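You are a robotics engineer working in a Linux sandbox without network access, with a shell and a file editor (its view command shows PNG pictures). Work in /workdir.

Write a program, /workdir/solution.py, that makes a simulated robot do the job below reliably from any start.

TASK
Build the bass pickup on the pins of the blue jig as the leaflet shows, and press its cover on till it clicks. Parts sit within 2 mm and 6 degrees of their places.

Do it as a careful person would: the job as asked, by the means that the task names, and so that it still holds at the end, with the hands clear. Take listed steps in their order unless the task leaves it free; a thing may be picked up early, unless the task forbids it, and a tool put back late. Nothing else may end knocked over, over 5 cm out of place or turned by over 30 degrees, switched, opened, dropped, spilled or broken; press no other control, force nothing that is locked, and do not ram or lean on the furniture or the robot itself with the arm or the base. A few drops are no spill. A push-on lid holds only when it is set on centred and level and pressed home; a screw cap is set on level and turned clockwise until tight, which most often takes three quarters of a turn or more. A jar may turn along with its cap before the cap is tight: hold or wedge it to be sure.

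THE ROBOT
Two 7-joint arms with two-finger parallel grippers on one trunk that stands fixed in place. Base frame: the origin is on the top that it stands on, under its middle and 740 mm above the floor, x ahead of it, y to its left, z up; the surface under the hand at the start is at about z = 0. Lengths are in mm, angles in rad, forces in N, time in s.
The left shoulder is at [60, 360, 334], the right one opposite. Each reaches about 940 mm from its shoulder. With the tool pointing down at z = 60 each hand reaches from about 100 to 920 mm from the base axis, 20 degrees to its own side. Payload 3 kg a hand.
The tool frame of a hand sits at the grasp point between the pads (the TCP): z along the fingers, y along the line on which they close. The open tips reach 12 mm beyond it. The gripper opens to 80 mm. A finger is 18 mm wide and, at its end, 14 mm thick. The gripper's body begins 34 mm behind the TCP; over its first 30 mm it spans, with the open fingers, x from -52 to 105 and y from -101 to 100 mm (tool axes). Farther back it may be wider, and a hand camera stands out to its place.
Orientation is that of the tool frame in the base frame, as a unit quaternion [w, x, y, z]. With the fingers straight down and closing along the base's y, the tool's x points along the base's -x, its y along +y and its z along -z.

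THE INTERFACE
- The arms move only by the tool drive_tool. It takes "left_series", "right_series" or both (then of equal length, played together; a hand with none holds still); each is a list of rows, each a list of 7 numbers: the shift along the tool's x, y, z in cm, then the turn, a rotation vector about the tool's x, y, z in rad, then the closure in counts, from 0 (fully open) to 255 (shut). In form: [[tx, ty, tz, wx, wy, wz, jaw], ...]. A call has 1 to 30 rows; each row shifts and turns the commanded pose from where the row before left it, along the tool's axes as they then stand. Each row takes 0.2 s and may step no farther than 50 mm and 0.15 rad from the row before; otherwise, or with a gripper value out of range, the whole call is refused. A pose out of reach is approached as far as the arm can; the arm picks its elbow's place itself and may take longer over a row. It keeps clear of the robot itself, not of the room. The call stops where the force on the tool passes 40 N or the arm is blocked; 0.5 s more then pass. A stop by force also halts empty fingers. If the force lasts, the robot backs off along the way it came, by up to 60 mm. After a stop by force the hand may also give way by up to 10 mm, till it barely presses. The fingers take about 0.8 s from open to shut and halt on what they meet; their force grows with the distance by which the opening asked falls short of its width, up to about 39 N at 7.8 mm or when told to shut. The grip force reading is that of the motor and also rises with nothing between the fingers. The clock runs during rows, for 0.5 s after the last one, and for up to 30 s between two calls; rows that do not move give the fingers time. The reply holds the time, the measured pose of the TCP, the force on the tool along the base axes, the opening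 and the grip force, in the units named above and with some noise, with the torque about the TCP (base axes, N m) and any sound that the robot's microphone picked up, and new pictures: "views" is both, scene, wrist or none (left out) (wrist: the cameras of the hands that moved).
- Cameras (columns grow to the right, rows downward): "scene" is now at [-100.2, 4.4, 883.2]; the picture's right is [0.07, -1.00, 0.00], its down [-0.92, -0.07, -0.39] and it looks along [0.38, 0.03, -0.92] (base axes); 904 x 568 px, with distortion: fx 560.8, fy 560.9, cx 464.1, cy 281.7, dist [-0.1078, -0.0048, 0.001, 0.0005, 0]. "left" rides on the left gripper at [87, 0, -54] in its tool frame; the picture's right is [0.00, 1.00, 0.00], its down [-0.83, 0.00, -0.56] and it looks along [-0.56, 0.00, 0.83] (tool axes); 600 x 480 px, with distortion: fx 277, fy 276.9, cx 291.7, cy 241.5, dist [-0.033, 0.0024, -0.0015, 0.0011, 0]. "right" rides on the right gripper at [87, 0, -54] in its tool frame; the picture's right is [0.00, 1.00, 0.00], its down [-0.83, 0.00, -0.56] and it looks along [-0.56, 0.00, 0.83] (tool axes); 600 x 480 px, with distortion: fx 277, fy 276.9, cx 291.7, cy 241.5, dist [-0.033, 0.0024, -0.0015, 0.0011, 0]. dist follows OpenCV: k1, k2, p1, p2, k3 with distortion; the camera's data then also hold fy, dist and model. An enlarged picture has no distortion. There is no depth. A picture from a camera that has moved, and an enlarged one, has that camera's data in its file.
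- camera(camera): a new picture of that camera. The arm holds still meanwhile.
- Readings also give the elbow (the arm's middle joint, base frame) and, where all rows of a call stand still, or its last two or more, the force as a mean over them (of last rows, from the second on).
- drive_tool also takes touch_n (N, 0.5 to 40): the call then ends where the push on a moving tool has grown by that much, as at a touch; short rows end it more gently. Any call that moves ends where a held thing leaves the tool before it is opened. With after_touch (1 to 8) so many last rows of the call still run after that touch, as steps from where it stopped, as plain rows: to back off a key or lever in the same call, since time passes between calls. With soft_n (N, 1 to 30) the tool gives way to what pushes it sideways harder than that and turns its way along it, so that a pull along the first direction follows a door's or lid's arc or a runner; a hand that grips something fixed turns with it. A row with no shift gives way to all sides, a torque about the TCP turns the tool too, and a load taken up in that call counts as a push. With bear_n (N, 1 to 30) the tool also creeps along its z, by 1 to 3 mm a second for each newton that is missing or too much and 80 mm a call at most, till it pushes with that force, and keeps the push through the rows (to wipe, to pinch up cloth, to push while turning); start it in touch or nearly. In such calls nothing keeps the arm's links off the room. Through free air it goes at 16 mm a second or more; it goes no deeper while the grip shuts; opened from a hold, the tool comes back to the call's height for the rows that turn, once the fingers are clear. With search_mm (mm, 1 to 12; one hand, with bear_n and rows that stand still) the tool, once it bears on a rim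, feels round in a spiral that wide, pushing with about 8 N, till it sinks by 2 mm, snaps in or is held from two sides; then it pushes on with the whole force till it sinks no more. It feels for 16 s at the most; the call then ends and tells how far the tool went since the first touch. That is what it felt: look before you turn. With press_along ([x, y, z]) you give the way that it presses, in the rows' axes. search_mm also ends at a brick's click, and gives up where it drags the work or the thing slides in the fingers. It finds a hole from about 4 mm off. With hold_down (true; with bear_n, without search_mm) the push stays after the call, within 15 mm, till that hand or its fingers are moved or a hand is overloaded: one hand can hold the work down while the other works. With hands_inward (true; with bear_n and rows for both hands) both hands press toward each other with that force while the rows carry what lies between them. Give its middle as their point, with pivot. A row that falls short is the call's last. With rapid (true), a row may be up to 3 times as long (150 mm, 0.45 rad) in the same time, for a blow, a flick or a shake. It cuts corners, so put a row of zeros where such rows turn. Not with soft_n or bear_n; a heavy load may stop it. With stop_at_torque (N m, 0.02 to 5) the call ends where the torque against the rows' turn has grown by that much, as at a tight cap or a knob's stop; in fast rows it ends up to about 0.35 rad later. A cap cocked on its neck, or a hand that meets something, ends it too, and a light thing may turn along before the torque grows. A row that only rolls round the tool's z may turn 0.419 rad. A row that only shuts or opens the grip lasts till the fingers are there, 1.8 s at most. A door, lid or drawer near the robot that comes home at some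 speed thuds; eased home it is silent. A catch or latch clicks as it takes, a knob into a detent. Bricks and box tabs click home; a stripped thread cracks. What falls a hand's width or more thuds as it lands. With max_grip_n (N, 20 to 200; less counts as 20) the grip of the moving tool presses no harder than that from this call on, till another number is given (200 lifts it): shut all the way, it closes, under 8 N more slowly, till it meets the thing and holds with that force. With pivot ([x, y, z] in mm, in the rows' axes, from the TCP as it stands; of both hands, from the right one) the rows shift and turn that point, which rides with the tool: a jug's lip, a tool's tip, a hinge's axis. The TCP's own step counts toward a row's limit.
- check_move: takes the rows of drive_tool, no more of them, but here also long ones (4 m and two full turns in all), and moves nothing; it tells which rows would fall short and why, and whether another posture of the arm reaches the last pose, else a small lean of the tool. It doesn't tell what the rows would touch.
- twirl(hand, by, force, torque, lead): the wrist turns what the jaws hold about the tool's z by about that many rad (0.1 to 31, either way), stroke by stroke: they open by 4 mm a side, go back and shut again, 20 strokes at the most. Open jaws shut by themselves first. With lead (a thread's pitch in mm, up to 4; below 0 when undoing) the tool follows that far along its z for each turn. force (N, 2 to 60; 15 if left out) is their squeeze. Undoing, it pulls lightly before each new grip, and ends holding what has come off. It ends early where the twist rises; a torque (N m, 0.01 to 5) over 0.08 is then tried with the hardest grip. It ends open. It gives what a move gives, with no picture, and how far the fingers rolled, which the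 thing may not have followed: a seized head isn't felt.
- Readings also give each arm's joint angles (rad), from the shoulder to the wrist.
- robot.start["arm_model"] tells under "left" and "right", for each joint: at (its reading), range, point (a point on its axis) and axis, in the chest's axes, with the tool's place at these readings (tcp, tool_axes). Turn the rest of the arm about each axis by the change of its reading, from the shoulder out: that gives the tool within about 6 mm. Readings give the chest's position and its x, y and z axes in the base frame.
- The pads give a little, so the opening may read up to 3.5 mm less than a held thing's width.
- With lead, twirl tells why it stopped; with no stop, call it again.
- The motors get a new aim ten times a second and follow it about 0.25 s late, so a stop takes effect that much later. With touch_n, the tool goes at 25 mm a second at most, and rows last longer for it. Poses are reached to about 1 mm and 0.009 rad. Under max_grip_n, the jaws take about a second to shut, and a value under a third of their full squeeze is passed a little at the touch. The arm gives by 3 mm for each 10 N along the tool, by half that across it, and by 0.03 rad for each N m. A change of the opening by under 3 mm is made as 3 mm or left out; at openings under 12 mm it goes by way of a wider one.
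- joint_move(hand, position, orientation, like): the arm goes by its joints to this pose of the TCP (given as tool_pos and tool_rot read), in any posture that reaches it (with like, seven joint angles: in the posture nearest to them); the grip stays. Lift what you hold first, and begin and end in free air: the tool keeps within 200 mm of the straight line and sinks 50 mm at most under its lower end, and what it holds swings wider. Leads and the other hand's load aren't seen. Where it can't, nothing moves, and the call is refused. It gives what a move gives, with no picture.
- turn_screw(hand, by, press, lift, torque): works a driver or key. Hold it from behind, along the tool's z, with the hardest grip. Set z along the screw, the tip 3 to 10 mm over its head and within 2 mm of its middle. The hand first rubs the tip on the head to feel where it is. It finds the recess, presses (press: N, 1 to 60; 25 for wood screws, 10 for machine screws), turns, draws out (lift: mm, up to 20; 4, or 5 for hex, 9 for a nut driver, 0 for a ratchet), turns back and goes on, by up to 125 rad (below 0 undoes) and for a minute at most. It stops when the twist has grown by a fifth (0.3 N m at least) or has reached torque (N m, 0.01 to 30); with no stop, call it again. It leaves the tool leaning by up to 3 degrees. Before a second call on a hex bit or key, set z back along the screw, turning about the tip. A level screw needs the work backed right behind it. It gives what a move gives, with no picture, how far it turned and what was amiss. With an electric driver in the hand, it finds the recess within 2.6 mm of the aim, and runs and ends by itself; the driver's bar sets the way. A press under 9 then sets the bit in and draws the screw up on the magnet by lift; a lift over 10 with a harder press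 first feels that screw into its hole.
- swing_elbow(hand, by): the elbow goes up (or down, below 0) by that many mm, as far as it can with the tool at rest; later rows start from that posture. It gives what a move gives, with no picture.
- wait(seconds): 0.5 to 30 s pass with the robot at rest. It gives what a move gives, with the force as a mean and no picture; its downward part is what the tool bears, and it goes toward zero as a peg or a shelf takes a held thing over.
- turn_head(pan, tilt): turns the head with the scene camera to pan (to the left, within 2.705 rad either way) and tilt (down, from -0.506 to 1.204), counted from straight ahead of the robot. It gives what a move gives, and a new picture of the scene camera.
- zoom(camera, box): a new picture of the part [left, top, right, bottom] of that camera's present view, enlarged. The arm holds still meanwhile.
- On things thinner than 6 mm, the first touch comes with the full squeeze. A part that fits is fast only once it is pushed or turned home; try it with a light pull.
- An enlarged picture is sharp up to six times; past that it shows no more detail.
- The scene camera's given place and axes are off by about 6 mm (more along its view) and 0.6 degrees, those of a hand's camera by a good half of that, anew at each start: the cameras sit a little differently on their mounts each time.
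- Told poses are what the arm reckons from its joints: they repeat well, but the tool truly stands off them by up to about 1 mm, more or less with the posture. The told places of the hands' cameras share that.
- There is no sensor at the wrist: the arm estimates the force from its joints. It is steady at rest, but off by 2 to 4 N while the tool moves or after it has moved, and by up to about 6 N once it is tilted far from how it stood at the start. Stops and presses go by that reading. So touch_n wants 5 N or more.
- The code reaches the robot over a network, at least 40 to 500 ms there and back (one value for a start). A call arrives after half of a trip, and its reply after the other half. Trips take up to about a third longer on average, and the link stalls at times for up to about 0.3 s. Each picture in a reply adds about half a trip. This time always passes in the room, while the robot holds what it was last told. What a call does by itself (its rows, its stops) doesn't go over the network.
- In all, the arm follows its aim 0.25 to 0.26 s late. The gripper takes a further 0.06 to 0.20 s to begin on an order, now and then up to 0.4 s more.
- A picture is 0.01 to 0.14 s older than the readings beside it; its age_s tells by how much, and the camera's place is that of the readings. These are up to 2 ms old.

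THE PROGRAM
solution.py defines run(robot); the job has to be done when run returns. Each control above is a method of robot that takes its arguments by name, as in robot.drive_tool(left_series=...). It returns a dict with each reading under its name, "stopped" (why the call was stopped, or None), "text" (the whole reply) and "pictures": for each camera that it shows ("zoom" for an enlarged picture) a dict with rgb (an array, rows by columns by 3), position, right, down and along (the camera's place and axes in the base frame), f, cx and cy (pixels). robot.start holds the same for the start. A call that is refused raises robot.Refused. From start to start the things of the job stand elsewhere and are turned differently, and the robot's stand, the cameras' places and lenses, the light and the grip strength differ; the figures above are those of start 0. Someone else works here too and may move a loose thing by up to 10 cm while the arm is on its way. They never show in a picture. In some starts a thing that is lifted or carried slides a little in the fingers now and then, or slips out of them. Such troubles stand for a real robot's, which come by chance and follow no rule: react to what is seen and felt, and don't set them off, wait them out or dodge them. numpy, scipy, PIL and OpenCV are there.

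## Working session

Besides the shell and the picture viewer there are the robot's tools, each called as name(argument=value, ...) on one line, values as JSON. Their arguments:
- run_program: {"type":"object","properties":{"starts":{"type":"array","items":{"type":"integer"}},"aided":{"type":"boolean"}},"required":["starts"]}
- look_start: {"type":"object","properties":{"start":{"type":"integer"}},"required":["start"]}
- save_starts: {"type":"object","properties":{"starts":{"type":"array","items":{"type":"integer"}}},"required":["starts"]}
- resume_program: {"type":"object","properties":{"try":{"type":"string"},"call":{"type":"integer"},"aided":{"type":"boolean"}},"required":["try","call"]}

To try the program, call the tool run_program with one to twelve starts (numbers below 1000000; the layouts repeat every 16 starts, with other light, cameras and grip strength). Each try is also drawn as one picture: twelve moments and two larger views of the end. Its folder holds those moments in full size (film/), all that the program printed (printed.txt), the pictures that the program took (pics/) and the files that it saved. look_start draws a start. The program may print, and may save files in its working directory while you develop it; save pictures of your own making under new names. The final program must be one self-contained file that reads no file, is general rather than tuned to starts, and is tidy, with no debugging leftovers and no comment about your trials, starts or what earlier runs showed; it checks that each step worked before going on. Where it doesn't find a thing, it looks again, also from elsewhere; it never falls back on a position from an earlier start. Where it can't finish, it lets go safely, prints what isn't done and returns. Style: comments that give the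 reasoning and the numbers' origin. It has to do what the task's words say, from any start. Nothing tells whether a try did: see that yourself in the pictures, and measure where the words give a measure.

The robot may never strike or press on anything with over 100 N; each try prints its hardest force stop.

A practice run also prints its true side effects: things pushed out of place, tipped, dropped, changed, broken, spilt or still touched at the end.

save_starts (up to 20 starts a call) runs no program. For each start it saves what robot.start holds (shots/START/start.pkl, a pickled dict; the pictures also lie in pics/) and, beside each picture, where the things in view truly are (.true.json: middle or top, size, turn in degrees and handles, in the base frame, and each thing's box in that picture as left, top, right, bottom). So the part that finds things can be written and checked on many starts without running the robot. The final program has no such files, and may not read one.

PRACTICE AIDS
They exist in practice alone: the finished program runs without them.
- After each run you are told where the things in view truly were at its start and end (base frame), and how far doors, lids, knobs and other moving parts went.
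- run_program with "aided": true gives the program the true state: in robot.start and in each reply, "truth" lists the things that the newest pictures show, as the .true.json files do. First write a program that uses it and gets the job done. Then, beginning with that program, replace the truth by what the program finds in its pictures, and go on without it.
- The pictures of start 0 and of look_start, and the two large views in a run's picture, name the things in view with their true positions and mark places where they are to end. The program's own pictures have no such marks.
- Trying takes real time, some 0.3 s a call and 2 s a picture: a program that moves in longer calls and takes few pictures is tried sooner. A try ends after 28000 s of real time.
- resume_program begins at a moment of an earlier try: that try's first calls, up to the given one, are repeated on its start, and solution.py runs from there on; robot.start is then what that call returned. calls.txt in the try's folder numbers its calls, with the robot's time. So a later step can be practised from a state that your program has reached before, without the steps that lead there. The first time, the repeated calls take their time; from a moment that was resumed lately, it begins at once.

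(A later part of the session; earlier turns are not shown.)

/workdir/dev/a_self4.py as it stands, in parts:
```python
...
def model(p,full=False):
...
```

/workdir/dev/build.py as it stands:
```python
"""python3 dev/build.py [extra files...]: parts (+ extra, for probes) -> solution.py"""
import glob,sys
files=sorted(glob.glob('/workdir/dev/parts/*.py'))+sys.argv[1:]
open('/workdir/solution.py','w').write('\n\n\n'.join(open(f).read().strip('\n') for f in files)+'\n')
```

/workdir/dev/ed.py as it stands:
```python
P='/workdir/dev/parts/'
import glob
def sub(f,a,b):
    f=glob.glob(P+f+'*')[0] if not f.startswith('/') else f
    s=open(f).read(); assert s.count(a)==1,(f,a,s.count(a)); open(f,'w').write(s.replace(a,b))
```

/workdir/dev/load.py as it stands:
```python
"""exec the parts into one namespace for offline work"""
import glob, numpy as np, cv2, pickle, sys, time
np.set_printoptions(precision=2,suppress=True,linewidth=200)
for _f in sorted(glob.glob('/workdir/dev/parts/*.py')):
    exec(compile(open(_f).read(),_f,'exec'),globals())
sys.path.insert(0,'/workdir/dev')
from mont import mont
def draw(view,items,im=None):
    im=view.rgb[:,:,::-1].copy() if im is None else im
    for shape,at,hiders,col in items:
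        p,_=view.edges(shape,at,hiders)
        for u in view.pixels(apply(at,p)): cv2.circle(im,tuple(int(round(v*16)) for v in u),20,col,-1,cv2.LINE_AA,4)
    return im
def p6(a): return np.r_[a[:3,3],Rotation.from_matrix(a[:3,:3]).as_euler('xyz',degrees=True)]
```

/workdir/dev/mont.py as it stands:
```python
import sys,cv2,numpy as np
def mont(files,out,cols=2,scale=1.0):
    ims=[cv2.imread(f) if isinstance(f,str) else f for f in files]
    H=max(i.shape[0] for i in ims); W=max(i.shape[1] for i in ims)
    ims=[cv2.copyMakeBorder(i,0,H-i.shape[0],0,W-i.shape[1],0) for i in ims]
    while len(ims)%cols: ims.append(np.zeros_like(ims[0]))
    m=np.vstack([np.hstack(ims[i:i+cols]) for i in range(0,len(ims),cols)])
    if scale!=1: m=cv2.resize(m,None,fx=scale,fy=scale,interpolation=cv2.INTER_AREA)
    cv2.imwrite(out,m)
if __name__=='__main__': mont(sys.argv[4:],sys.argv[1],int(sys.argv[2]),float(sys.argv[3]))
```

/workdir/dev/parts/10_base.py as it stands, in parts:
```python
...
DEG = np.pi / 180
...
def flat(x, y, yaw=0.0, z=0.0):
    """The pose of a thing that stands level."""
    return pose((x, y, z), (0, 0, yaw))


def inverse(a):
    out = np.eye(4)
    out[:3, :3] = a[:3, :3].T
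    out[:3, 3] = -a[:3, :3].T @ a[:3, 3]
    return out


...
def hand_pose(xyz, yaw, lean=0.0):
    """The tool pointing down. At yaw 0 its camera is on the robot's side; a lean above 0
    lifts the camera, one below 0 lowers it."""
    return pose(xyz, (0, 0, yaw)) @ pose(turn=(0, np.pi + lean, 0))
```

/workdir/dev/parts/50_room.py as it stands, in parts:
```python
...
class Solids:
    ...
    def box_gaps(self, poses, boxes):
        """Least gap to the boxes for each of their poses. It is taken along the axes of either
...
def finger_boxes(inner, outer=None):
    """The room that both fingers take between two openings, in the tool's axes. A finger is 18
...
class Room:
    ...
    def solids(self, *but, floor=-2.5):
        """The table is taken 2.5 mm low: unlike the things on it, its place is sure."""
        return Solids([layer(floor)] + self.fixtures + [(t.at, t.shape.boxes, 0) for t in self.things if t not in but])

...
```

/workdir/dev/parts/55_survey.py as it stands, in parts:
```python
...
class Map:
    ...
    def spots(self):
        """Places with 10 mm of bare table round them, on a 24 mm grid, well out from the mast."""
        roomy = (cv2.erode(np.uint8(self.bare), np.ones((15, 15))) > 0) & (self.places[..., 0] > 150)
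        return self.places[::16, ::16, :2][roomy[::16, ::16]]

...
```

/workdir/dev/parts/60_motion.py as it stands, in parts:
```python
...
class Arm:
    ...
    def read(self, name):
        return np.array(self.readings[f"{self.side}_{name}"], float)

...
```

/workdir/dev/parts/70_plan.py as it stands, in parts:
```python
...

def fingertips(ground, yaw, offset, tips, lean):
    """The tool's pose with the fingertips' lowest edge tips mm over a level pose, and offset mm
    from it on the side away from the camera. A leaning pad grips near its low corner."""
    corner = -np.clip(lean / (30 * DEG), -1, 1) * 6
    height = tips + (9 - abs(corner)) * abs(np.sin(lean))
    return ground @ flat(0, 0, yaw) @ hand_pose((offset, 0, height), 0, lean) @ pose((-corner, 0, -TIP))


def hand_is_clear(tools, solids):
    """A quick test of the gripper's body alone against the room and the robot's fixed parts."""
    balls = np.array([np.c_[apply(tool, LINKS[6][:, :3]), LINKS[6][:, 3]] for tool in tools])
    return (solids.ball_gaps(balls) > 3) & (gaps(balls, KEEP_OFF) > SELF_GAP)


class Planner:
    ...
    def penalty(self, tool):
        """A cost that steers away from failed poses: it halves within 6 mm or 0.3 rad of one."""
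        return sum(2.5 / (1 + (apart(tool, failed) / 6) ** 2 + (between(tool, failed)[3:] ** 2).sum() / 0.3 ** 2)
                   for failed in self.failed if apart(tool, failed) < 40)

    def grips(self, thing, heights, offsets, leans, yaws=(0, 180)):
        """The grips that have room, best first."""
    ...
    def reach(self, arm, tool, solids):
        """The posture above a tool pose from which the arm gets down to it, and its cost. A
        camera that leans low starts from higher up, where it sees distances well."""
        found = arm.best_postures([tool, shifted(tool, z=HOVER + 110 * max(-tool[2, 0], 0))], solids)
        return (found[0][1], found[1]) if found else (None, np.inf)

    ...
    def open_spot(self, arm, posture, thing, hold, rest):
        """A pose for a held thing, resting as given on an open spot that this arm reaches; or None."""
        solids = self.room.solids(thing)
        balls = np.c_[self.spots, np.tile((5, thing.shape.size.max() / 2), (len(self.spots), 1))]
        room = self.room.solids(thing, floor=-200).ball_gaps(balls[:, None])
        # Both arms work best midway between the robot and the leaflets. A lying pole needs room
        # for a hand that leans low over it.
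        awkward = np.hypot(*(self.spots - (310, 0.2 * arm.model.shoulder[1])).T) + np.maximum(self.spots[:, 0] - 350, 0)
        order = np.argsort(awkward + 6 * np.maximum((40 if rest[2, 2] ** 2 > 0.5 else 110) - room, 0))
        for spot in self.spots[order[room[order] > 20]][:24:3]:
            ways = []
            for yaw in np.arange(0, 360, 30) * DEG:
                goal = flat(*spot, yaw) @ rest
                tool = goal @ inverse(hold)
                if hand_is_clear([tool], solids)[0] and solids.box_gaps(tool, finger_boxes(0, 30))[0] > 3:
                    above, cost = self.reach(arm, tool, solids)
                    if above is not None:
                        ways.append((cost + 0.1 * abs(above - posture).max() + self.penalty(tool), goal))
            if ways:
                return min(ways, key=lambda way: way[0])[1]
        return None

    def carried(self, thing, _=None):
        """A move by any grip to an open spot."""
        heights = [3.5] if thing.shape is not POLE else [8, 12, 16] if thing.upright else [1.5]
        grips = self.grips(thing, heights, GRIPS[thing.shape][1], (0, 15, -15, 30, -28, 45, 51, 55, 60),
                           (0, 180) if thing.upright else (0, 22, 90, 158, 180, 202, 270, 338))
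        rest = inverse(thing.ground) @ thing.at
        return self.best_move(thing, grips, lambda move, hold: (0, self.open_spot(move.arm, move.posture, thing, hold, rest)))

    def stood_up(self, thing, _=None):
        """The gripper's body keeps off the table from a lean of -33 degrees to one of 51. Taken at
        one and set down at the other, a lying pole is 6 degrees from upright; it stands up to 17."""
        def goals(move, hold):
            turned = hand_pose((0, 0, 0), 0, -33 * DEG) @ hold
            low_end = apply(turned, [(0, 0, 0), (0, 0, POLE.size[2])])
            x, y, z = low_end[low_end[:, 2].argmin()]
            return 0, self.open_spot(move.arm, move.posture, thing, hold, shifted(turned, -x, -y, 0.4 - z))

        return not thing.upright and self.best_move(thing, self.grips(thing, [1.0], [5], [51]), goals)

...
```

```bash
cd /workdir && python3 - <<'E'
exec(open('/workdir/dev/ed.py').read())
sub('70','''        # Both arms work best midway between the robot and the leaflets. A lying pole needs room
        # for a hand that leans low over it.
        awkward = np.hypot(*(self.spots - (310, 0.2 * arm.model.shoulder[1])).T) + np.maximum(self.spots[:, 0] - 350, 0)
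        order = np.argsort(awkward + 6 * np.maximum((40 if rest[2, 2] ** 2 > 0.5 else 110) - room, 0))
        for spot in self.spots[order[room[order] > 20]][:24:3]:
            ways = []
            for yaw in np.arange(0, 360, 30) * DEG:
                goal = flat(*spot, yaw) @ rest
                tool = goal @ inverse(hold)
                if hand_is_clear([tool], solids)[0] and solids.box_gaps(tool, finger_boxes(0, 30))[0] > 3:
                    above, cost = self.reach(arm, tool, solids)
                    if above is not None:
                        ways.append((cost + 0.1 * abs(above - posture).max() + self.penalty(tool), goal))
''','''        # Both arms work best midway between the robot and the leaflets.
        awkward = np.hypot(*(self.spots - (310, 0.2 * arm.model.shoulder[1])).T) + np.maximum(self.spots[:, 0] - 350, 0)
        order = np.argsort(awkward + 6 * np.maximum(40 - room, 0))
        for spot in self.spots[order[room[order] > 20]][:36:3]:
            ways = []
            for yaw in np.arange(0, 360, 30) * DEG:
                goal = flat(*spot, yaw) @ rest
                tools = [goal @ inverse(hold)]
                if abs(rest[2, 2]) < 0.7:     # a pole that is put down lying has to be stood up from there
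                    tools.append(fingertips(flat(*spot, yaw), 0, 5, 1, STEEP * DEG))
                if hand_is_clear(tools, solids).all() and solids.box_gaps(tools, finger_boxes(0, 30)).min() > 3:
                    postures, costs = zip(*(self.reach(arm, tool, solids) for tool in tools))
                    if np.isfinite(sum(costs)):
                        ways.append((sum(costs) + 0.1 * abs(postures[0] - posture).max() + self.penalty(tools[0]), goal))
''')
sub('70','''        """The gripper's body keeps off the table from a lean of -33 degrees to one of 51. Taken at
        one and set down at the other, a lying pole is 6 degrees from upright; it stands up to 17."""
        def goals(move, hold):
            turned = hand_pose((0, 0, 0), 0, -33 * DEG) @ hold''','''        """Taken at one end of the hand's lean and set down at the other, a lying pole is 6 degrees
        from upright; it rights itself from up to 17."""
        def goals(move, hold):
            turned = hand_pose((0, 0, 0), 0, LOW * DEG) @ hold''')
sub('70','self.grips(thing, [1.0], [5], [51])','self.grips(thing, [1], [5], [STEEP])')
sub('70','(0, 15, -15, 30, -28, 45, 51, 55, 60)','(0, 15, -15, 30, -28, 45, STEEP, 55, 60)')
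sub('70','''

def fingertips(''','''# The leans, in degrees, between which the gripper's body keeps off the table while its tips are on it.
LOW, STEEP = -33, 51


def fingertips(''')
E
python3 dev/build.py dev/spy.py
for n in 29 28; do echo $n; done | xargs -P 2 -I{} sh -c "timeout 500 python3 dev/s5.py {} 2>&1 | sed -E 's/ [bsmcp][LR][0-9.]+//g; s/yaw -?[0-9]+ fix.*//' | head -12 > /tmp/s5_{}.txt"; cat /tmp/s5_{28,29}.txt | cut -c1-130
```

```text
12 14s 
     <pole [ 426. -169.] LYING: carry right lean -0 cost 0.9 to [268. -93.] tilt 90 2s> 
     <pole [279. -87.] LYING: carry right lean 51 cost 2.7 to [279. -87.] tilt 6 0s> 
     <<no loose pole is in sight 0s>> 
     <<no loose pole is in sight 0s>> 
     <<no loose pole is in sight 0s>>
13 15s 
     <magnet [ 55. -94.]: carry left lean 15 cost 4.0 to [322.  82.] tilt 0 1s> 
     <pole [ 294. -339.] LYING: carry left lean 15 cost 1.6 to [292.  92.] tilt 90 1s> 
     <pole [298.  82.] LYING: carry left lean 51 cost 2.6 to [298.  82.] tilt 6 0s> 
     <pole [  40. -114.] LYING: carry left lean 55 cost 5.7 to [288.  88.] tilt 90 1s> 
     <pole [298.  82.] LYING: carry left lean 51 cost 2.7 to [298.  82.] tilt 6 0s> 
```

run_program(starts=[48,54,45,46,36,39], aided=true)

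```text
start 48: the program ran to its end; ended at 463 s after 258 calls; force stops 0; side effects: none; picture: runs/028_start48/film.png
truly, at the start (base frame, mm): brass baseplate middle [264.0, 72.0, 7.0], turned 60.0 degrees; ceramic bar magnet middle [493.0, -178.0, 4.0], turned -86.0 degrees; maple spacer middle [318.0, -162.0, 4.0], turned -101.0 degrees; wound coil middle [197.0, -49.0, 7.0], turned 169.0 degrees; maple spacer middle [438.0, -168.0, 4.0], turned -89.0 degrees; wound coil middle [317.0, 223.0, 7.0], turned -108.0 degrees; steel pole piece middle [236.0, -90.0, 12.0], turned 108.0 degrees; steel pole piece middle [416.0, -55.0, 12.0], turned 31.0 degrees; steel pole piece middle [78.0, -246.0, 12.0], turned -119.0 degrees; steel pole piece middle [432.0, -101.0, 12.0], turned -77.0 degrees; steel pole piece middle [103.0, -172.0, 12.0], turned 13.0 degrees; steel pole piece middle [354.0, -158.0, 12.0], turned -111.0 degrees; steel pole piece middle [294.0, -34.0, 12.0], turned 142.0 degrees; steel pole piece middle [427.0, -274.0, 12.0], turned -46.0 degrees; cream pickup cover middle [430.0, 185.0, 12.0], turned -66.0 degrees; bass pickup leaflet middle [623.0, -24.0, 133.0], turned -88.0 degrees
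truly, at the end (base frame, mm): brass baseplate middle [340.0, -7.0, 27.0], turned 90.0 degrees; ceramic bar magnet middle [339.0, -7.0, 28.0], turned -90.0 degrees; wound coil middle [353.0, -7.0, 37.0], turned 91.0 degrees; maple spacer middle [319.0, -7.0, 26.0], turned -90.0 degrees; wound coil middle [327.0, -7.0, 38.0], turned -89.0 degrees; steel pole piece middle [236.0, -90.0, 12.0], turned 108.0 degrees; steel pole piece middle [416.0, -55.0, 12.0], turned 31.0 degrees; steel pole piece middle [78.0, -246.0, 12.0], turned -119.0 degrees; steel pole piece middle [432.0, -101.0, 12.0], turned -77.0 degrees; steel pole piece middle [103.0, -172.0, 12.0], turned 13.0 degrees; steel pole piece middle [354.0, -158.0, 12.0], turned -111.0 degrees; steel pole piece middle [244.0, -16.0, 12.0], turned 138.0 degrees; steel pole piece middle [427.0, -274.0, 12.0], turned -46.0 degrees; cream pickup cover middle [430.0, 185.0, 12.0], turned -66.0 degrees; ukulele neck leaflet middle [627.0, 448.0, 133.0], turned -90.0 degrees
[164] fitting the coil: the coil does not sit at its place
[255] not done: fitting the coil, and the steps after it

start 54: the program ran to its end; ended at 1008 s after 608 calls; force stops 1, the hardest at 40 N; side effects: none; picture: runs/028_start54/film.png
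truly, at the start (base frame, mm): brass baseplate middle [384.0, -269.0, 7.0], turned 97.0 degrees; ceramic bar magnet middle [159.0, -475.0, 4.0], turned 180.0 degrees; maple spacer middle [338.0, -562.0, 4.0], turned -81.0 degrees; wound coil middle [246.0, -198.0, 7.0], turned 74.0 degrees; maple spacer middle [405.0, -602.0, 4.0], turned -120.0 degrees; wound coil middle [460.0, -435.0, 7.0], turned -6.0 degrees; steel pole piece middle [217.0, -733.0, 12.0], turned 131.0 degrees; steel pole piece middle [462.0, -392.0, 12.0], turned -20.0 degrees; steel pole piece middle [216.0, -697.0, 12.0], turned 124.0 degrees; steel pole piece middle [149.0, -413.0, 12.0], turned -144.0 degrees; steel pole piece middle [539.0, -664.0, 12.0], turned 141.0 degrees; steel pole piece middle [282.0, -398.0, 12.0], turned -158.0 degrees; steel pole piece middle [239.0, -434.0, 12.0], turned -170.0 degrees; cream pickup cover middle [476.0, -203.0, 12.0], turned -91.0 degrees; ukulele neck leaflet middle [627.0, 48.0, 133.0], turned -90.0 degrees; bass pickup leaflet middle [625.0, -403.0, 133.0], turned -88.0 degrees
truly, at the end (base frame, mm): brass baseplate middle [340.0, -407.0, 27.0], turned 90.0 degrees; wound coil middle [329.0, -407.0, 37.0], turned 90.0 degrees; wound coil middle [353.0, -408.0, 37.0], turned -89.0 degrees; steel pole piece middle [329.0, -398.0, 37.0], turned 50.0 degrees; steel pole piece middle [353.0, -436.0, 37.0], turned -133.0 degrees; steel pole piece middle [353.0, -398.0, 37.0], turned -67.0 degrees; steel pole piece middle [329.0, -436.0, 37.0], turned 103.0 degrees; steel pole piece middle [328.0, -379.0, 37.0], turned -75.0 degrees; steel pole piece middle [352.0, -379.0, 37.0], turned -40.0 degrees; steel pole piece middle [328.0, -417.0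, 37.0], turned -130.0 degrees; steel pole piece middle [353.0, -417.0, 37.0], turned -78.0 degrees; cream pickup cover middle [340.0, -407.0, 34.0], turned 90.0 degrees; bass pickup leaflet middle [625.0, -403.0, 133.0], turned -88.0 degrees; polish spray middle [575.0, 428.0, 51.0], turned -90.0 degrees; wax tin middle [490.0, 343.0, 20.0], turned -90.0 degrees; lemon oil middle [575.0, 338.0, 38.0], turned -90.0 degrees
[43] fitting the baseplate: the baseplate is not where it was seen
[466] fitting the pole: no grip fits the pole
[493] fitting the pole: the fingers did not close on the pole
[602] the pickup is built and its cover has clicked

start 45: the program ran to its end; ended at 702 s after 395 calls; force stops 0; side effects: none; picture: runs/028_start45/film.png
truly, at the start (base frame, mm): brass baseplate middle [342.0, 125.0, 7.0], turned 0.0 degrees; ceramic bar magnet middle [55.0, -94.0, 4.0], turned -76.0 degrees; maple spacer middle [359.0, -296.0, 4.0], turned -79.0 degrees; wound coil middle [416.0, -12.0, 7.0], turned -112.0 degrees; maple spacer middle [320.0, -304.0, 4.0], turned -98.0 degrees; wound coil middle [415.0, -149.0, 7.0], turned -44.0 degrees; steel pole piece middle [133.0, -99.0, 12.0], turned -128.0 degrees; steel pole piece middle [40.0, -114.0, 5.0], turned 105.0 degrees; steel pole piece middle [206.0, -139.0, 12.0], turned 5.0 degrees; steel pole piece middle [194.0, -66.0, 12.0], turned -159.0 degrees; steel pole piece middle [239.0, -173.0, 12.0], turned 0.0 degrees; steel pole piece middle [294.0, -339.0, 5.0], turned 86.0 degrees; steel pole piece middle [348.0, -129.0, 12.0], turned -96.0 degrees; steel pole piece middle [254.0, -275.0, 12.0], turned -113.0 degrees; cream pickup cover middle [176.0, 82.0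, 12.0], turned -165.0 degrees; bass pickup leaflet middle [584.0, -110.0, 133.0], turned -92.0 degrees
truly, at the end (base frame, mm): brass baseplate middle [290.0, -108.0, 27.0], turned 90.0 degrees; wound coil middle [278.0, -108.0, 37.0], turned -89.0 degrees; wound coil middle [302.0, -108.0, 37.0], turned -89.0 degrees; steel pole piece middle [278.0, -137.0, 37.0], turned -15.0 degrees; steel pole piece middle [277.0, -80.0, 37.0], turned -90.0 degrees; steel pole piece middle [302.0, -98.0, 37.0], turned -63.0 degrees; steel pole piece middle [301.0, -79.0, 37.0], turned -71.0 degrees; steel pole piece middle [302.0, -117.0, 37.0], turned -90.0 degrees; steel pole piece middle [278.0, -99.0, 37.0], turned -9.0 degrees; steel pole piece middle [302.0, -136.0, 37.0], turned 170.0 degrees; steel pole piece middle [278.0, -118.0, 37.0], turned -180.0 degrees; cream pickup cover middle [290.0, -108.0, 34.0], turned -90.0 degrees; ukulele neck leaflet middle [577.0, 348.0, 133.0], turned -90.0 degrees; bass pickup leaflet middle [584.0, -110.0, 133.0], turned -92.0 degrees
[317] fitting the pole: no clear way for the arm
[392] the pickup is built and its cover has clicked

start 46: the program ran to its end; ended at 547 s after 335 calls; force stops 0; side effects: none; picture: runs/028_start46/film.png
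truly, at the start (base frame, mm): brass baseplate middle [215.0, 154.0, 7.0], turned 29.0 degrees; ceramic bar magnet middle [130.0, -179.0, 4.0], turned -67.0 degrees; maple spacer middle [367.0, -225.0, 4.0], turned -103.0 degrees; wound coil middle [337.0, 187.0, 7.0], turned -109.0 degrees; maple spacer middle [438.0, -194.0, 4.0], turned -107.0 degrees; wound coil middle [228.0, -10.0, 7.0], turned 74.0 degrees; steel pole piece middle [86.0, -112.0, 12.0], turned -3.0 degrees; steel pole piece middle [499.0, -83.0, 12.0], turned 36.0 degrees; steel pole piece middle [410.0, -57.0, 12.0], turned 105.0 degrees; steel pole piece middle [416.0, -288.0, 12.0], turned 134.0 degrees; steel pole piece middle [469.0, -83.0, 12.0], turned -140.0 degrees; steel pole piece middle [486.0, -182.0, 12.0], turned 109.0 degrees; steel pole piece middle [186.0, -193.0, 12.0], turned -81.0 degrees; steel pole piece middle [314.0, -190.0, 12.0], turned 23.0 degrees; cream pickup cover middle [439.0, 204.0, 12.0], turned -116.0 degrees; bass pickup leaflet middle [627.0, -7.0, 133.0], turned -90.0 degrees
truly, at the end (base frame, mm): brass baseplate middle [340.0, -8.0, 27.0], turned 90.0 degrees; wound coil middle [328.0, -8.0, 37.0], turned -90.0 degrees; wound coil middle [352.0, -8.0, 37.0], turned 89.0 degrees; steel pole piece middle [328.0, 2.0, 37.0], turned 136.0 degrees; steel pole piece middle [353.0, 2.0, 37.0], turned 104.0 degrees; steel pole piece middle [352.0, -36.0, 37.0], turned -164.0 degrees; steel pole piece middle [328.0, 20.0, 37.0], turned 177.0 degrees; steel pole piece middle [352.0, -17.0, 37.0], turned 174.0 degrees; steel pole piece middle [328.0, -18.0, 37.0], turned 43.0 degrees; steel pole piece middle [328.0, -37.0, 37.0], turned -14.0 degrees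; steel pole piece middle [353.0, 20.0, 37.0], turned 19.0 degrees; cream pickup cover middle [340.0, -7.0, 34.0], turned -91.0 degrees; ukulele neck leaflet middle [627.0, 448.0, 133.0], turned -90.0 degrees
[332] the pickup is built and its cover has clicked

start 36: the program ran to its end; ended at 769 s after 422 calls; force stops 0; side effects: none; picture: runs/028_start36/film.png
truly, at the start (base frame, mm): brass baseplate middle [268.0, 78.0, 7.0], turned 151.0 degrees; ceramic bar magnet middle [490.0, -251.0, 4.0], turned -88.0 degrees; maple spacer middle [372.0, -252.0, 4.0], turned -61.0 degrees; wound coil middle [461.0, 147.0, 7.0], turned -80.0 degrees; maple spacer middle [430.0, -277.0, 4.0], turned -109.0 degrees; wound coil middle [425.0, -76.0, 7.0], turned 4.0 degrees; steel pole piece middle [127.0, -199.0, 12.0], turned 144.0 degrees; steel pole piece middle [312.0, -275.0, 12.0], turned 159.0 degrees; steel pole piece middle [403.0, -162.0, 12.0], turned -95.0 degrees; steel pole piece middle [64.0, -166.0, 12.0], turned -71.0 degrees; steel pole piece middle [319.0, -305.0, 12.0], turned 46.0 degrees; steel pole piece middle [189.0, -113.0, 12.0], turned 110.0 degrees; steel pole piece middle [409.0, -15.0, 12.0], turned 102.0 degrees; steel pole piece middle [429.0, -197.0, 12.0], turned -124.0 degrees; cream pickup cover middle [257.0, -136.0, 12.0], turned -108.0 degrees; ukulele neck leaflet middle [627.0, 348.0, 133.0], turned -90.0 degrees
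truly, at the end (base frame, mm): brass baseplate middle [340.0, -108.0, 27.0], turned -90.0 degrees; wound coil middle [328.0, -108.0, 37.0], turned -90.0 degrees; wound coil middle [352.0, -108.0, 37.0], turned -89.0 degrees; steel pole piece middle [329.0, -99.0, 37.0], turned 168.0 degrees; steel pole piece middle [328.0, -137.0, 37.0], turned -108.0 degrees; steel pole piece middle [352.0, -136.0, 37.0], turned -26.0 degrees; steel pole piece middle [328.0, -80.0, 37.0], turned 59.0 degrees; steel pole piece middle [328.0, -118.0, 37.0], turned 110.0 degrees; steel pole piece middle [352.0, -80.0, 37.0], turned 41.0 degrees; steel pole piece middle [352.0, -118.0, 37.0], turned 13.0 degrees; steel pole piece middle [352.0, -98.0, 37.0], turned 169.0 degrees; cream pickup cover middle [340.0, -108.0, 34.0], turned -90.0 degrees; ukulele neck leaflet middle [627.0, 348.0, 133.0], turned -90.0 degrees; bass pickup leaflet middle [633.0, -153.0, 133.0], turned -89.0 degrees
[162] fitting the coil: the coil does not go in
[419] the pickup is built and its cover has clicked

start 39: the program ran to its end; ended at 561 s after 384 calls; force stops 0; side effects: none; picture: runs/028_start39/film.png
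truly, at the start (base frame, mm): brass baseplate middle [226.0, 120.0, 7.0], turned -137.0 degrees; ceramic bar magnet middle [481.0, -237.0, 4.0], turned 98.0 degrees; maple spacer middle [382.0, -170.0, 4.0], turned -61.0 degrees; wound coil middle [175.0, -67.0, 7.0], turned -133.0 degrees; maple spacer middle [488.0, -123.0, 4.0], turned -100.0 degrees; wound coil middle [430.0, 19.0, 7.0], turned 92.0 degrees; steel pole piece middle [315.0, 118.0, 12.0], turned -143.0 degrees; steel pole piece middle [138.0, -141.0, 12.0], turned -144.0 degrees; steel pole piece middle [332.0, -158.0, 12.0], turned -34.0 degrees; steel pole piece middle [254.0, -78.0, 12.0], turned 150.0 degrees; steel pole piece middle [403.0, -71.0, 12.0], turned 140.0 degrees; steel pole piece middle [176.0, -143.0, 12.0], turned 9.0 degrees; steel pole piece middle [265.0, -20.0, 12.0], turned 163.0 degrees; steel pole piece middle [229.0, -314.0, 12.0], turned -13.0 degrees; cream pickup cover middle [372.0, 223.0, 12.0], turned 51.0 degrees; ukulele neck leaflet middle [627.0, 448.0, 133.0], turned -90.0 degrees
truly, at the end (base frame, mm): brass baseplate middle [340.0, -8.0, 27.0], turned -90.0 degrees; wound coil middle [328.0, -9.0, 37.0], turned -90.0 degrees; maple spacer middle [320.0, -8.0, 26.0], turned -90.0 degrees; wound coil middle [353.0, -9.0, 37.0], turned 90.0 degrees; steel pole piece middle [353.0, 20.0, 37.0], turned -140.0 degrees; steel pole piece middle [328.0, 1.0, 37.0], turned -137.0 degrees; steel pole piece middle [328.0, -37.0, 37.0], turned -35.0 degrees; steel pole piece middle [352.0, 1.0, 37.0], turned 82.0 degrees; steel pole piece middle [353.0, -37.0, 37.0], turned -152.0 degrees; steel pole piece middle [328.0, -18.0, 37.0], turned -37.0 degrees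; steel pole piece middle [352.0, -18.0, 37.0], turned 96.0 degrees; steel pole piece middle [329.0, 19.0, 37.0], turned 78.0 degrees; cream pickup cover middle [340.0, -8.0, 34.0], turned 90.0 degrees; ukulele neck leaflet middle [627.0, 448.0, 133.0], turned -90.0 degrees
[100] fitting the magnet: the magnet is not where it was seen
[381] the pickup is built and its cover has clicked
```

```bash
cd /workdir && cat dev/sp.sh; W=200 dev/sp.sh 028_start48 105 260 "" | cut -c1-210 | head -90
```

```text
#!/bin/bash
# sp.sh RUN from to [grep]
awk -v a=$2 -v b=$3 '{n=substr($1,2)+0} n>=a&&n<=b' /workdir/runs/*$1/spy.txt | grep -E "${4:-.}" | sed -E 's/ +/ /g; s/\[ /[/g; s/ \]/]/g; s/ [0-9]+s\]/]/' | cut -c1-${W:-190}
[106] drive {'touch_n': 8} off [0.22 -0.27 0.18 0.23 0.13 -0.26] F [0.9 -0.7 -0.5] T [-0.01 0.01 0.01] z 17.2
[107] took magnet w 12.2 hold [-0.35 0.23 16.92 -179.77 0.13 -179.74]
[110] fit check_hold magnet pic 110 sup 0.86 d [-0.33 -0.3 -0.04 -0.47 0.22 0.17] at [339.3 -6.12 68.65 -0.37 0.22 90.21]
[111] fit check_base baseplate pic 111 sup 0.96 d [0.15 -0.49 0.15 0.04 -0.15 -0.73] at [338.53 -6.52 20.07 0.04 -0.15 90.39]
[112] drive {'touch_n': 12} off [0.08 0.05 -0.38 0.05 -0.17 0.08] F [0.7 0. -0.4] T [-0.1 -0.05 0.03] z 42.8
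[117] fit check_base baseplate pic 117 sup 0.95 d [-0.31 0.55 -0.22 0.2 0.12 -0.01] at [339.98 -6.83 19.84 0.2 0.12 90.39]
[118] fit check_seat magnet pic 118 sup 0.56 d [0.31 -0.23 0.57 0.18 0.05 0.03] at [340.22 -6.52 22.31 0.38 0.17 90.41]
[118] fit check_seat magnet pic 118 sup 0.63 d [-0.03 -2.45 5.53 1.14 -0.21 -0.08] at [342.46 -6.83 27.26 1.34 -0.09 90.31]
[118] SEAT magnet True [0.31 -0.23 0.57 0.18 0.05 0.03]
[118] the magnet is fitted
[118] PLAN coil [196. -49.] seat left lean -0 yaw -11 open 31.7 cost 1.0 to [352. -7.] q [1.22 0.29 -0.01 2.58 0. 0.27 1.01] 0.5s
[124] fit examine coil pic 124 sup 0.97 d [-0.74 -0.08 -0.53 0.01 -0.23 -0.12] at [196.77 -48.99 -0.24 -0.07 -0.18 168.5]
[125] fit examine block pic 125 sup 0.87 d [-0.88 -0.22 -0.43 0.22 -0.14 -0.13] at [248.66 -167.14 -0.51 0.15 0.05 88.08]
[125] fit examine pole pic 125 sup 0.84 d [0.16 0.22 0.03 -0.06 0.03 -0.] at [235.37 -89.4 0.04 -0.05 0.04 -0.]
[125] PLAN coil [197. -49.] seat left lean 0 yaw -12 open 31.7 cost 0.4 to [352. -7.] q [1.2 0.29 0.01 2.57 -0. 0.28 1.01] 0.3s
[128] drive {'touch_n': 8} off [-0. 0.32 0.41 0.19 -0.19 -0.14] F [0.1 -0.6 0.9] T [-0.16 0.16 0.18] z 17.3
[129] took coil w 23.0 hold [19.04 -0.32 17.53 179.81 0.19 0.14]
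[132] fit check_hold coil pic 132 sup 1.00 d [-0.48 -0.43 0. 0.17 -0.11 0.31] at [352.18 -7.3 72.41 0.3 -0.13 90.9]
[133] fit check_base baseplate pic 133 sup 0.91 d [-0.39 -0.16 -0. 0.06 -0.03 -0.13] at [340.14 -6.23 19.84 0.06 -0.03 90.26]
[134] drive {'touch_n': 12} off [-0.75 0.1 -1.25 0.25 0.1 -0.08] F [2.3 -0.7 4.4] T [0.05 0.25 0.17] z 48.5
[139] fit check_base baseplate pic 139 sup 0.90 d [-0.24 0.31 -0.16 0.12 0.15 -0.1] at [339.83 -6.47 19.68 0.12 0.15 90.16]
[140] fit check_seat coil pic 140 sup 1.00 d [-0.56 -0.59 0.54 1.98 0.01 0.15] at [352.64 -6.96 29.99 2.1 0.16 90.31]
[140] SEAT coil True [-0.56 -0.59 0.54 1.98 0.01 0.15]
[140] the coil is fitted
[140] PLAN coil [316. 224.] seat right lean 0 yaw 72 open 31.7 cost 0.8 to [328. -6.] q [1.15 0.66 0.01 1.86 -0. 0.62 -0.1] 0.4s
[145] fit examine coil pic 145 sup 0.99 d [0.34 -0.37 -0.56 0.01 -0.16 0.05] at [317.36 224.01 -0.59 0.18 -0.07 71.8]
[146] PLAN coil [317. 224.] seat right lean -0 yaw 72 open 31.7 cost 0.2 to [328. -6.] q [1.15 0.66 0.01 1.86 -0. 0.62 -0.1] 0.4s
[149] drive {'touch_n': 8} off [-0.03 0.03 0.11 0.09 0. -0.22] F [-0.1 1.4 -1.7] T [-0.28 -0.11 0.07] z 21.3
[150] took coil w 22.5 hold [-0.07 0.03 21.89 -179.91 0. -179.78]
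[153] fit check_hold coil pic 153 sup 0.96 d [-0.57 -0. 0.16 0.06 -0. 0.3] at [327.61 -7.34 75.87 0.04 0.09 90.16]
[154] fit check_base baseplate pic 154 sup 0.95 d [-0.44 -0.04 -0.07 -0.16 -0.07 0.2] at [339.87 -6.91 19.61 -0.16 -0.07 90.35]
[155] drive {'touch_n': 12} off [-0.03 0.06 -0.04 -0.22 0.15 0.19] F [1.2 -0.4 -0.2] T [0.06 0.07 0.05] z 55.9
[160] fit check_base baseplate pic 160 sup 0.92 d [-0.14 -0.26 0.38 -0.08 0.09 -0.18] at [340.13 -7.05 19.99 -0.08 0.09 90.18]
[161] fit check_seat coil pic 161 sup 0.99 d [-0.28 0.97 1.93 -7.23 0.03 0.34] at [326.94 -7.36 31.7 -7.31 0.15 90.51]
[163] fit check_base baseplate pic 163 sup 0.93 d [0.38 0.05 0.03 -0.15 0.14 0.06] at [340.08 -6.67 20.02 -0.15 0.14 90.23]
[164] fit check_seat coil pic 164 sup 0.98 d [0.18 1.38 2.83 -7.21 -0.75 0.7] at [326.47 -6.51 32.61 -7.36 -0.56 90.98]
[164] SEAT coil False [0.18 1.38 2.83 -7.21 -0.75 0.7]
[164] fitting the coil: the coil does not sit at its place
[172] FIND {'block': 1, 'cover': 1, 'pole': 8} -> bl(249,-167|97) co(428,185|97) po(236,-90|85) po(426,-274|92) po(353,-158|83) po(415,-55|81) po(77,-247|83) po(293,-34|78) po(431,-100|75) po(102,-172
[172] PLAN coil [326. -7.] drag right lean -0 yaw 1 open 0.0 cost 2.2 to [256. -8.] q [0.93 0.17 -0. 2.59 0. 0.38 0.91] 1.3s
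[175] fit examine coil pic 175 sup 0.95 d [0.13 -0.87 -0.97 -2.56 0.83 -0.41] at [327.45 -7.35 31.77 -9.92 0.2 90.44]
[176] fit examine pole pic 176 sup 0.84 d [0.54 -0.3 0.08 0.04 0.01 0.] at [293.12 -34.11 0.08 0.06 0.03 0.]
[176] PLAN pole [293. -34.] carry right lean -0 yaw -0 open 15.2 cost 1.6 to [244. -16.] q [0.96 0.22 -0. 2.71 0. 0.21 0.97] 6.8s
[178] fit examine pole pic 178 sup 0.95 d [-0.06 0.17 0.34 -0.01 -0.05 -0.] at [293.06 -33.94 0.42 0.05 -0.02 -0.]
[179] PLAN pole [293. -34.] carry right lean -0 yaw -0 open 15.4 cost 1.5 to [244. -16.] q [0.96 0.21 -0. 2.71 0. 0.21 0.97] 6.3s
[183] drive {'touch_n': 8} off [-0.54 0.32 0.12 -0. -0.11 -0.12] F [1.6 -0.9 0.4] T [0.02 0.06 0.13] z 20.3
[184] took pole w 8.2 hold [-4.92 -0.33 19.89 -179.95 -0.1 179.89]
[187] drive_tool right stopped in row 13 (right hand): TOUCH's line, as far along as the tool got F [0.0, 0.1, -0.6] w 8.5
[187] drive {'touch_n': 8} off [-0.36 0.34 -1.21 -0.05 -0.02 0.] F [0. 0.1 -0.6] T [-0.15 0.03 0.] z 20.4
[189] PLAN pole [244. -16.] carry right lean -0 yaw -0 open 17.4 cost 0.2 to [244. -16.] q [1.08 0.2 -0. 2.74 0. 0.2 1.08] 6.5s
[191] fit examine pole pic 191 sup 0.84 d [0.24 0.02 0.08 -0.01 -0.03 -0.] at [244.6 -15.64 0.08 -0.01 -0.03 0.]
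[192] PLAN pole [245. -16.] carry right lean -0 yaw -0 open 17.4 cost 0.2 to [244. -16.] q [1.08 0.2 -0. 2.74 -0. 0.2 1.08] 6.5s
[195] drive {'touch_n': 8} off [-0.3 0.34 0.18 -0. -0.11 -0.24] F [-0.3 0.5 -1.6] T [-0.14 -0.19 0.03] z 19.9
[196] took pole w 8.5 hold [0.24 -0.34 19.82 179.99 -0.09 180.]
[198] drive_tool right stopped in row 13 (right hand): TOUCH's line, as far along as the tool got F [0.2, -0.2, -1.4] w 8.5
[198] drive {'touch_n': 8} off [0.21 0.27 -0.78 0.01 -0.03 -0.] F [0.2 -0.2 -1.4] T [-0.08 0.11 0.02] z 19.9
[200] PLAN pole [244. -16.] carry right lean -0 yaw -0 open 17.4 cost 0.2 to [244. -16.] q [1.08 0.2 -0. 2.74 0. 0.2 1.08] 6.4s
[202] fit examine pole pic 202 sup 0.80 d [0.39 0.36 0.08 -0.01 -0.02 -0.] at [244.18 -15.38 0.08 -0.01 -0.02 0.]
[203] PLAN pole [244. -15.] carry right lean -0 yaw -0 open 17.4 cost 0.2 to [244. -16.] q [1.08 0.2 -0. 2.74 0. 0.2 1.08] 5.9s
[206] drive {'touch_n': 8} off [0.09 0.38 0.28 -0. -0.11 -0.24] F [1.7 0.3 0.2] T [-0.1 0.09 0.02] z 19.8
[207] took pole w 8.5 hold [-0.15 -0.38 19.62 179.99 -0.09 180.]
[209] drive_tool right stopped in row 13 (right hand): TOUCH's line, as far along as the tool got F [2.0, -0.1, -0.4] w 8.5
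[209] drive {'touch_n': 8} off [0.32 0.53 -0.98 0.01 -0.02 -0.] F [2. -0.1 -0.4] T [-0.12 0.1 0.01] z 19.9
[211] PLAN pole [244. -15.] carry right lean -0 yaw -0 open 17.4 cost 0.2 to [244. -16.] q [1.08 0.2 -0. 2.74 0. 0.2 1.09] 6.4s
[213] fit examine pole pic 213 sup 0.80 d [0.39 0.09 0.04 -0.02 -0.02 -0.] at [243.07 -15.38 0.04 -0.02 -0.02 0.]
[214] PLAN pole [243. -15.] carry right lean -0 yaw -0 open 17.4 cost 0.2 to [244. -16.] q [1.08 0.2 -0. 2.74 0. 0.2 1.09] 6.7s
[217] drive {'touch_n': 8} off [0.17 0.68 0.84 -0. -0.11 0.11] F [0.2 0. 0.1] T [-0.09 -0.07 0.08] z 19.2
[218] took pole w 8.5 hold [-0.24 -0.68 19.16 179.98 -0.1 179.66]
[220] drive_tool right stopped in row 13 (right hand): TOUCH's line, as far along as the tool got F [-0.7, 1.3, -1.4] w 8.5
[220] drive {'touch_n': 8} off [0.24 0.42 -0.64 0.02 -0.02 -0.] F [-0.7 1.3 -1.4] T [-0.23 -0.14 -0.03] z 19.1
[222] PLAN pole [244. -16.] carry right lean -0 yaw -0 open 17.4 cost 0.2 to [244. -16.] q [1.08 0.2 -0. 2.74 0. 0.2 1.08] 6.9s
[224] fit examine pole pic 224 sup 0.84 d [0.3 -0.37 0.12 -0.03 -0.02 -0.] at [244.07 -14.95 0.12 -0.03 -0.02 0.]
[225] PLAN pole [244. -15.] carry right lean -0 yaw -0 open 17.4 cost 0.2 to [244. -16.] q [1.08 0.2 -0. 2.73 0. 0.2 1.08] 6.5s
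[228] drive {'touch_n': 8} off [0.67 0.45 0.72 -0. -0.11 0.11] F [-0.5 0.2 -1.8] T [-0.2 -0.04 -0.2] z 19.4
[229] took pole w 8.5 hold [-0.63 -0.55 19.18 179.97 -0.09 179.66]
[231] drive_tool right stopped in row 13 (right hand): TOUCH's line, as far along as the tool got F [0.4, 0.1, 0.7] w 8.5
[231] drive {'touch_n': 8} off [0.34 0.46 -0.72 0.03 -0.02 0.11] F [0.4 0.1 0.7] T [-0.09 -0.07 0.01] z 19.2
[233] PLAN pole [244. -16.] carry right lean -0 yaw -0 open 17.4 cost 0.2 to [244. -16.] q [1.08 0.2 -0. 2.74 0. 0.2 1.09] 6.1s
[235] fit examine pole pic 235 sup 0.81 d [0.52 0.38 -0.06 -0.01 -0.03 -0.] at [243.18 -15.16 -0.06 -0.01 -0.03 0.]
[236] PLAN pole [243. -15.] carry right lean -0 yaw -0 open 17.4 cost 0.2 to [244. -16.] q [1.08 0.2 -0. 2.74 0. 0.2 1.09] 6.0s
[239] drive {'touch_n': 8} off [0.18 0.26 0.54 -0. -0.11 0.11] F [1.3 2.5 -0.7] T [-0.28 0.09 0.12] z 19.4
[240] took pole w 8.5 hold [-0.14 -0.26 19.46 179.99 -0.09 179.66]
[242] drive {'touch_n': 8} off [0.13 0.24 -0.54 0.01 -0.03 -0.] F [0.9 0.2 -1.4] T [-0.04 0.07 0.] z 19.3
[244] PLAN pole [244. -16.] carry right lean -0 yaw -0 open 17.4 cost 0.2 to [244. -16.] q [1.08 0.2 -0. 2.74 0. 0.2 1.08] 6.6s
[246] fit examine pole pic 246 sup 0.82 d [0.04 -0.47 0.05 -0.01 -0.03 -0.] at [243.92 -15.23 0.05 -0.01 -0.03 0.]
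[247] PLAN pole [244. -15.] carry right lean -0 yaw -0 open 17.4 cost 0.2 to [244. -16.] q [1.08 0.2 -0. 2.74 0. 0.2 1.08] 5.6s
[250] drive {'touch_n': 8} off [0.22 0.13 0.05 -0. -0.11 0.11] F [0.5 1.6 -0.9] T [-0.27 0.09 0.06] z 20.0
[251] took pole w 8.5 hold [-0.18 -0.03 19.95 179.99 -0.09 179.66]
[253] drive_tool right stopped in row 13 (right hand): TOUCH's line, as far along as the tool got F [2.1, 0.2, 1.3] w 8.5
[253] drive {'touch_n': 8} off [0.59 0.37 -1.05 0.01 -0.03 -0.] F [2.1 0.2 1.3] T [-0.16 0.13 -0.06] z 20.3
```

```bash
cd /workdir && python3 dev/ov.py 028_start48 pics/m.png 2 0.8 118 140 161 164 175 154; W=200 dev/sp.sh 028_start36 140 215 "check|drive|SEAT|fitting|PLAN" | cut -c1-200 | head -60
```

```text
[140] fit check_base baseplate pic 140 sup 0.91 d [-0.09 0.11 -0.69 0.05 0.18 0.1] at [340.47 -108.4 20.19 0.05 0.18 90.38]
[141] drive {'touch_n': 12} off [-0.05 0.39 -3.29 -0.1 0.5 -0.14] F [-1.5 1. 7.6] T [0.18 -0.01 0.06] z 51.1
[143] fit check_hold coil pic 143 sup 0.99 d [-0.04 0.02 -0.06 0.19 0.62 0.1] at [353.31 -107.13 70.7 0.27 0.53 -89.5]
[144] fit check_base baseplate pic 144 sup 0.92 d [0.13 0.04 0.44 0.08 0.04 -0.09] at [340.43 -108.27 20.63 0.08 0.04 90.29]
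[145] drive {'touch_n': 12} off [0.03 0.75 -3. -0.23 0.41 -0.08] F [-1.4 2.6 6.] T [0. 0.09 0.12] z 51.3
[147] fit check_hold coil pic 147 sup 0.99 d [-0.21 0.02 0.13 0.01 0.17 -0.01] at [352.94 -108.11 70.83 0.01 0.12 -89.59]
[148] fit check_base baseplate pic 148 sup 0.95 d [-0.2 -0.24 0.06 0.12 0.07 -0.21] at [340.68 -107.46 20.68 0.12 0.07 90.08]
[149] drive {'touch_n': 12} off [-0.2 0.8 -3.17 -0.04 0.37 -0.04] F [-0.5 1.3 5.3] T [0.08 0.16 0.13] z 51.4
[151] fit check_hold coil pic 151 sup 0.99 d [-0.06 -0.04 0.03 -0.13 0.08 0.] at [352.38 -107.11 71.07 -0.18 0.01 -90.01]
[152] fit check_base baseplate pic 152 sup 0.93 d [-0.11 -0.02 -0.03 0.1 0.12 0.04] at [340.7 -107.58 20.66 0.1 0.12 90.12]
[153] drive {'touch_n': 12} off [-0.4 0.51 -3.42 -0.13 0.26 0.08] F [1.1 1.9 5.2] T [-0.02 0.09 0.11] z 51.6
[155] fit check_hold coil pic 155 sup 0.99 d [0.01 0.02 -0. 0.06 -0. -0.] at [353.89 -106.82 71.67 -0.14 0.01 -90.]
[156] fit check_base baseplate pic 156 sup 0.93 d [0.16 0.01 0.2 0.09 0.06 -0.06] at [340.69 -107.41 20.86 0.09 0.06 90.06]
[157] drive {'touch_n': 12} off [-0.83 0.71 -3.31 -0.02 0.35 0.18] F [2.2 1.8 6.1] T [0.08 0.2 0.07] z 51.7
[159] fit check_hold coil pic 159 sup 0.99 d [-0. -0. -0.01 0.02 0.03 -0.01] at [353.09 -105.92 71.75 -0.11 0.03 -90.01]
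[160] fit check_base baseplate pic 160 sup 0.94 d [-0.29 0.05 -0.13 0.09 0.07 0.01] at [340.64 -107.7 20.73 0.09 0.07 90.06]
[161] drive {'touch_n': 12} off [-0.42 0.44 -1.94 0.03 -0.01 0.04] F [-2. 1. 1.3] T [-0.15 -0.14 0.08] z 50.2
[162] fitting the coil: the coil does not go in
[165] drive {'touch_n': 8} off [-0.6 0.07 -0.44 -0.07 0.13 -0.09] F [-0.2 1.9 3.] T [-0.32 -0.05 0.01] z 17.5
[174] PLAN coil [314. 79.] seat right lean -0 yaw 120 open 31.7 cost 0.8 to [353. -108.] q [1.04 0.41 0.01 2.36 -0. 0.38 -1.06] 0.6s
[177] PLAN coil [315. 82.] seat right lean -0 yaw 120 open 31.7 cost 0.2 to [353. -108.] q [1.04 0.41 0. 2.34 -0. 0.38 -1.05] 0.4s
[181] drive {'touch_n': 8} off [-0.5 0.18 0.34 0.02 0.2 0.2] F [0.5 -1. 0.8] T [0. 0.05 -0.12] z 17.9
[185] fit check_hold coil pic 185 sup 0.97 d [-0.16 0.22 0.14 -0.1 -0.01 0.08] at [352.04 -108.08 73.28 -0.05 0.21 90.2]
[186] fit check_base baseplate pic 186 sup 0.93 d [-0.11 -0.15 0.23 -0.06 -0.26 -0.15] at [340.8 -106.81 20.96 -0.06 -0.26 89.92]
[187] drive {'touch_n': 12} off [-0.24 -0.35 -0.5 0.03 0.05 -0.2] F [0.8 -1. -1.2] T [0.04 0. -0.01] z 49.0
[192] fit check_base baseplate pic 192 sup 0.91 d [0.09 0.15 -0.48 -0.28 -0.01 0.04] at [340.64 -106.72 20.48 -0.28 -0.01 89.96]
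[193] fit check_seat coil pic 193 sup 0.97 d [-0.14 -0.14 -0.05 0.81 -0.07 -0.22] at [352.93 -106.87 30.3 0.53 -0.08 89.74]
[193] SEAT coil True [-0.14 -0.14 -0.05 0.81 -0.07 -0.22]
[193] PLAN coil [460. 147.] drag right lean -0 yaw 10 open 0.0 cost 0.7 to [435. 142.] q [0.88 0.73 -0. 1.74 0. 0.67 0.7] 0.7s
[196] PLAN coil [461. 148.] drag right lean -0 yaw 10 open 0.0 cost 0.2 to [436. 144.] q [0.88 0.73 -0. 1.74 0. 0.68 0.71] 0.6s
[199] drive {'touch_n': 8} off [-0.09 -0.45 0.32 -0. 0. 0.14] F [0.7 -0.3 1.6] T [-0.19 0.12 0.03] z 19.0
[200] drive {'touch_n': 20} off [-0.43 0.2 -0.18 -0. 0. 0.14] F [2.3 -0.5 0.3] T [-0.06 0.2 0.14] z 19.5
[210] PLAN coil [437. 143.] seat left lean -0 yaw -80 open 31.7 cost 0.7 to [328. -107.] q [0.52 0.27 0. 2.6 -0. 0.27 -0.87] 0.5s
[213] PLAN coil [439. 143.] seat left lean 0 yaw -80 open 31.7 cost 0.1 to [328. -107.] q [0.53 0.27 -0.01 2.59 0. 0.28 -0.87] 0.3s
```

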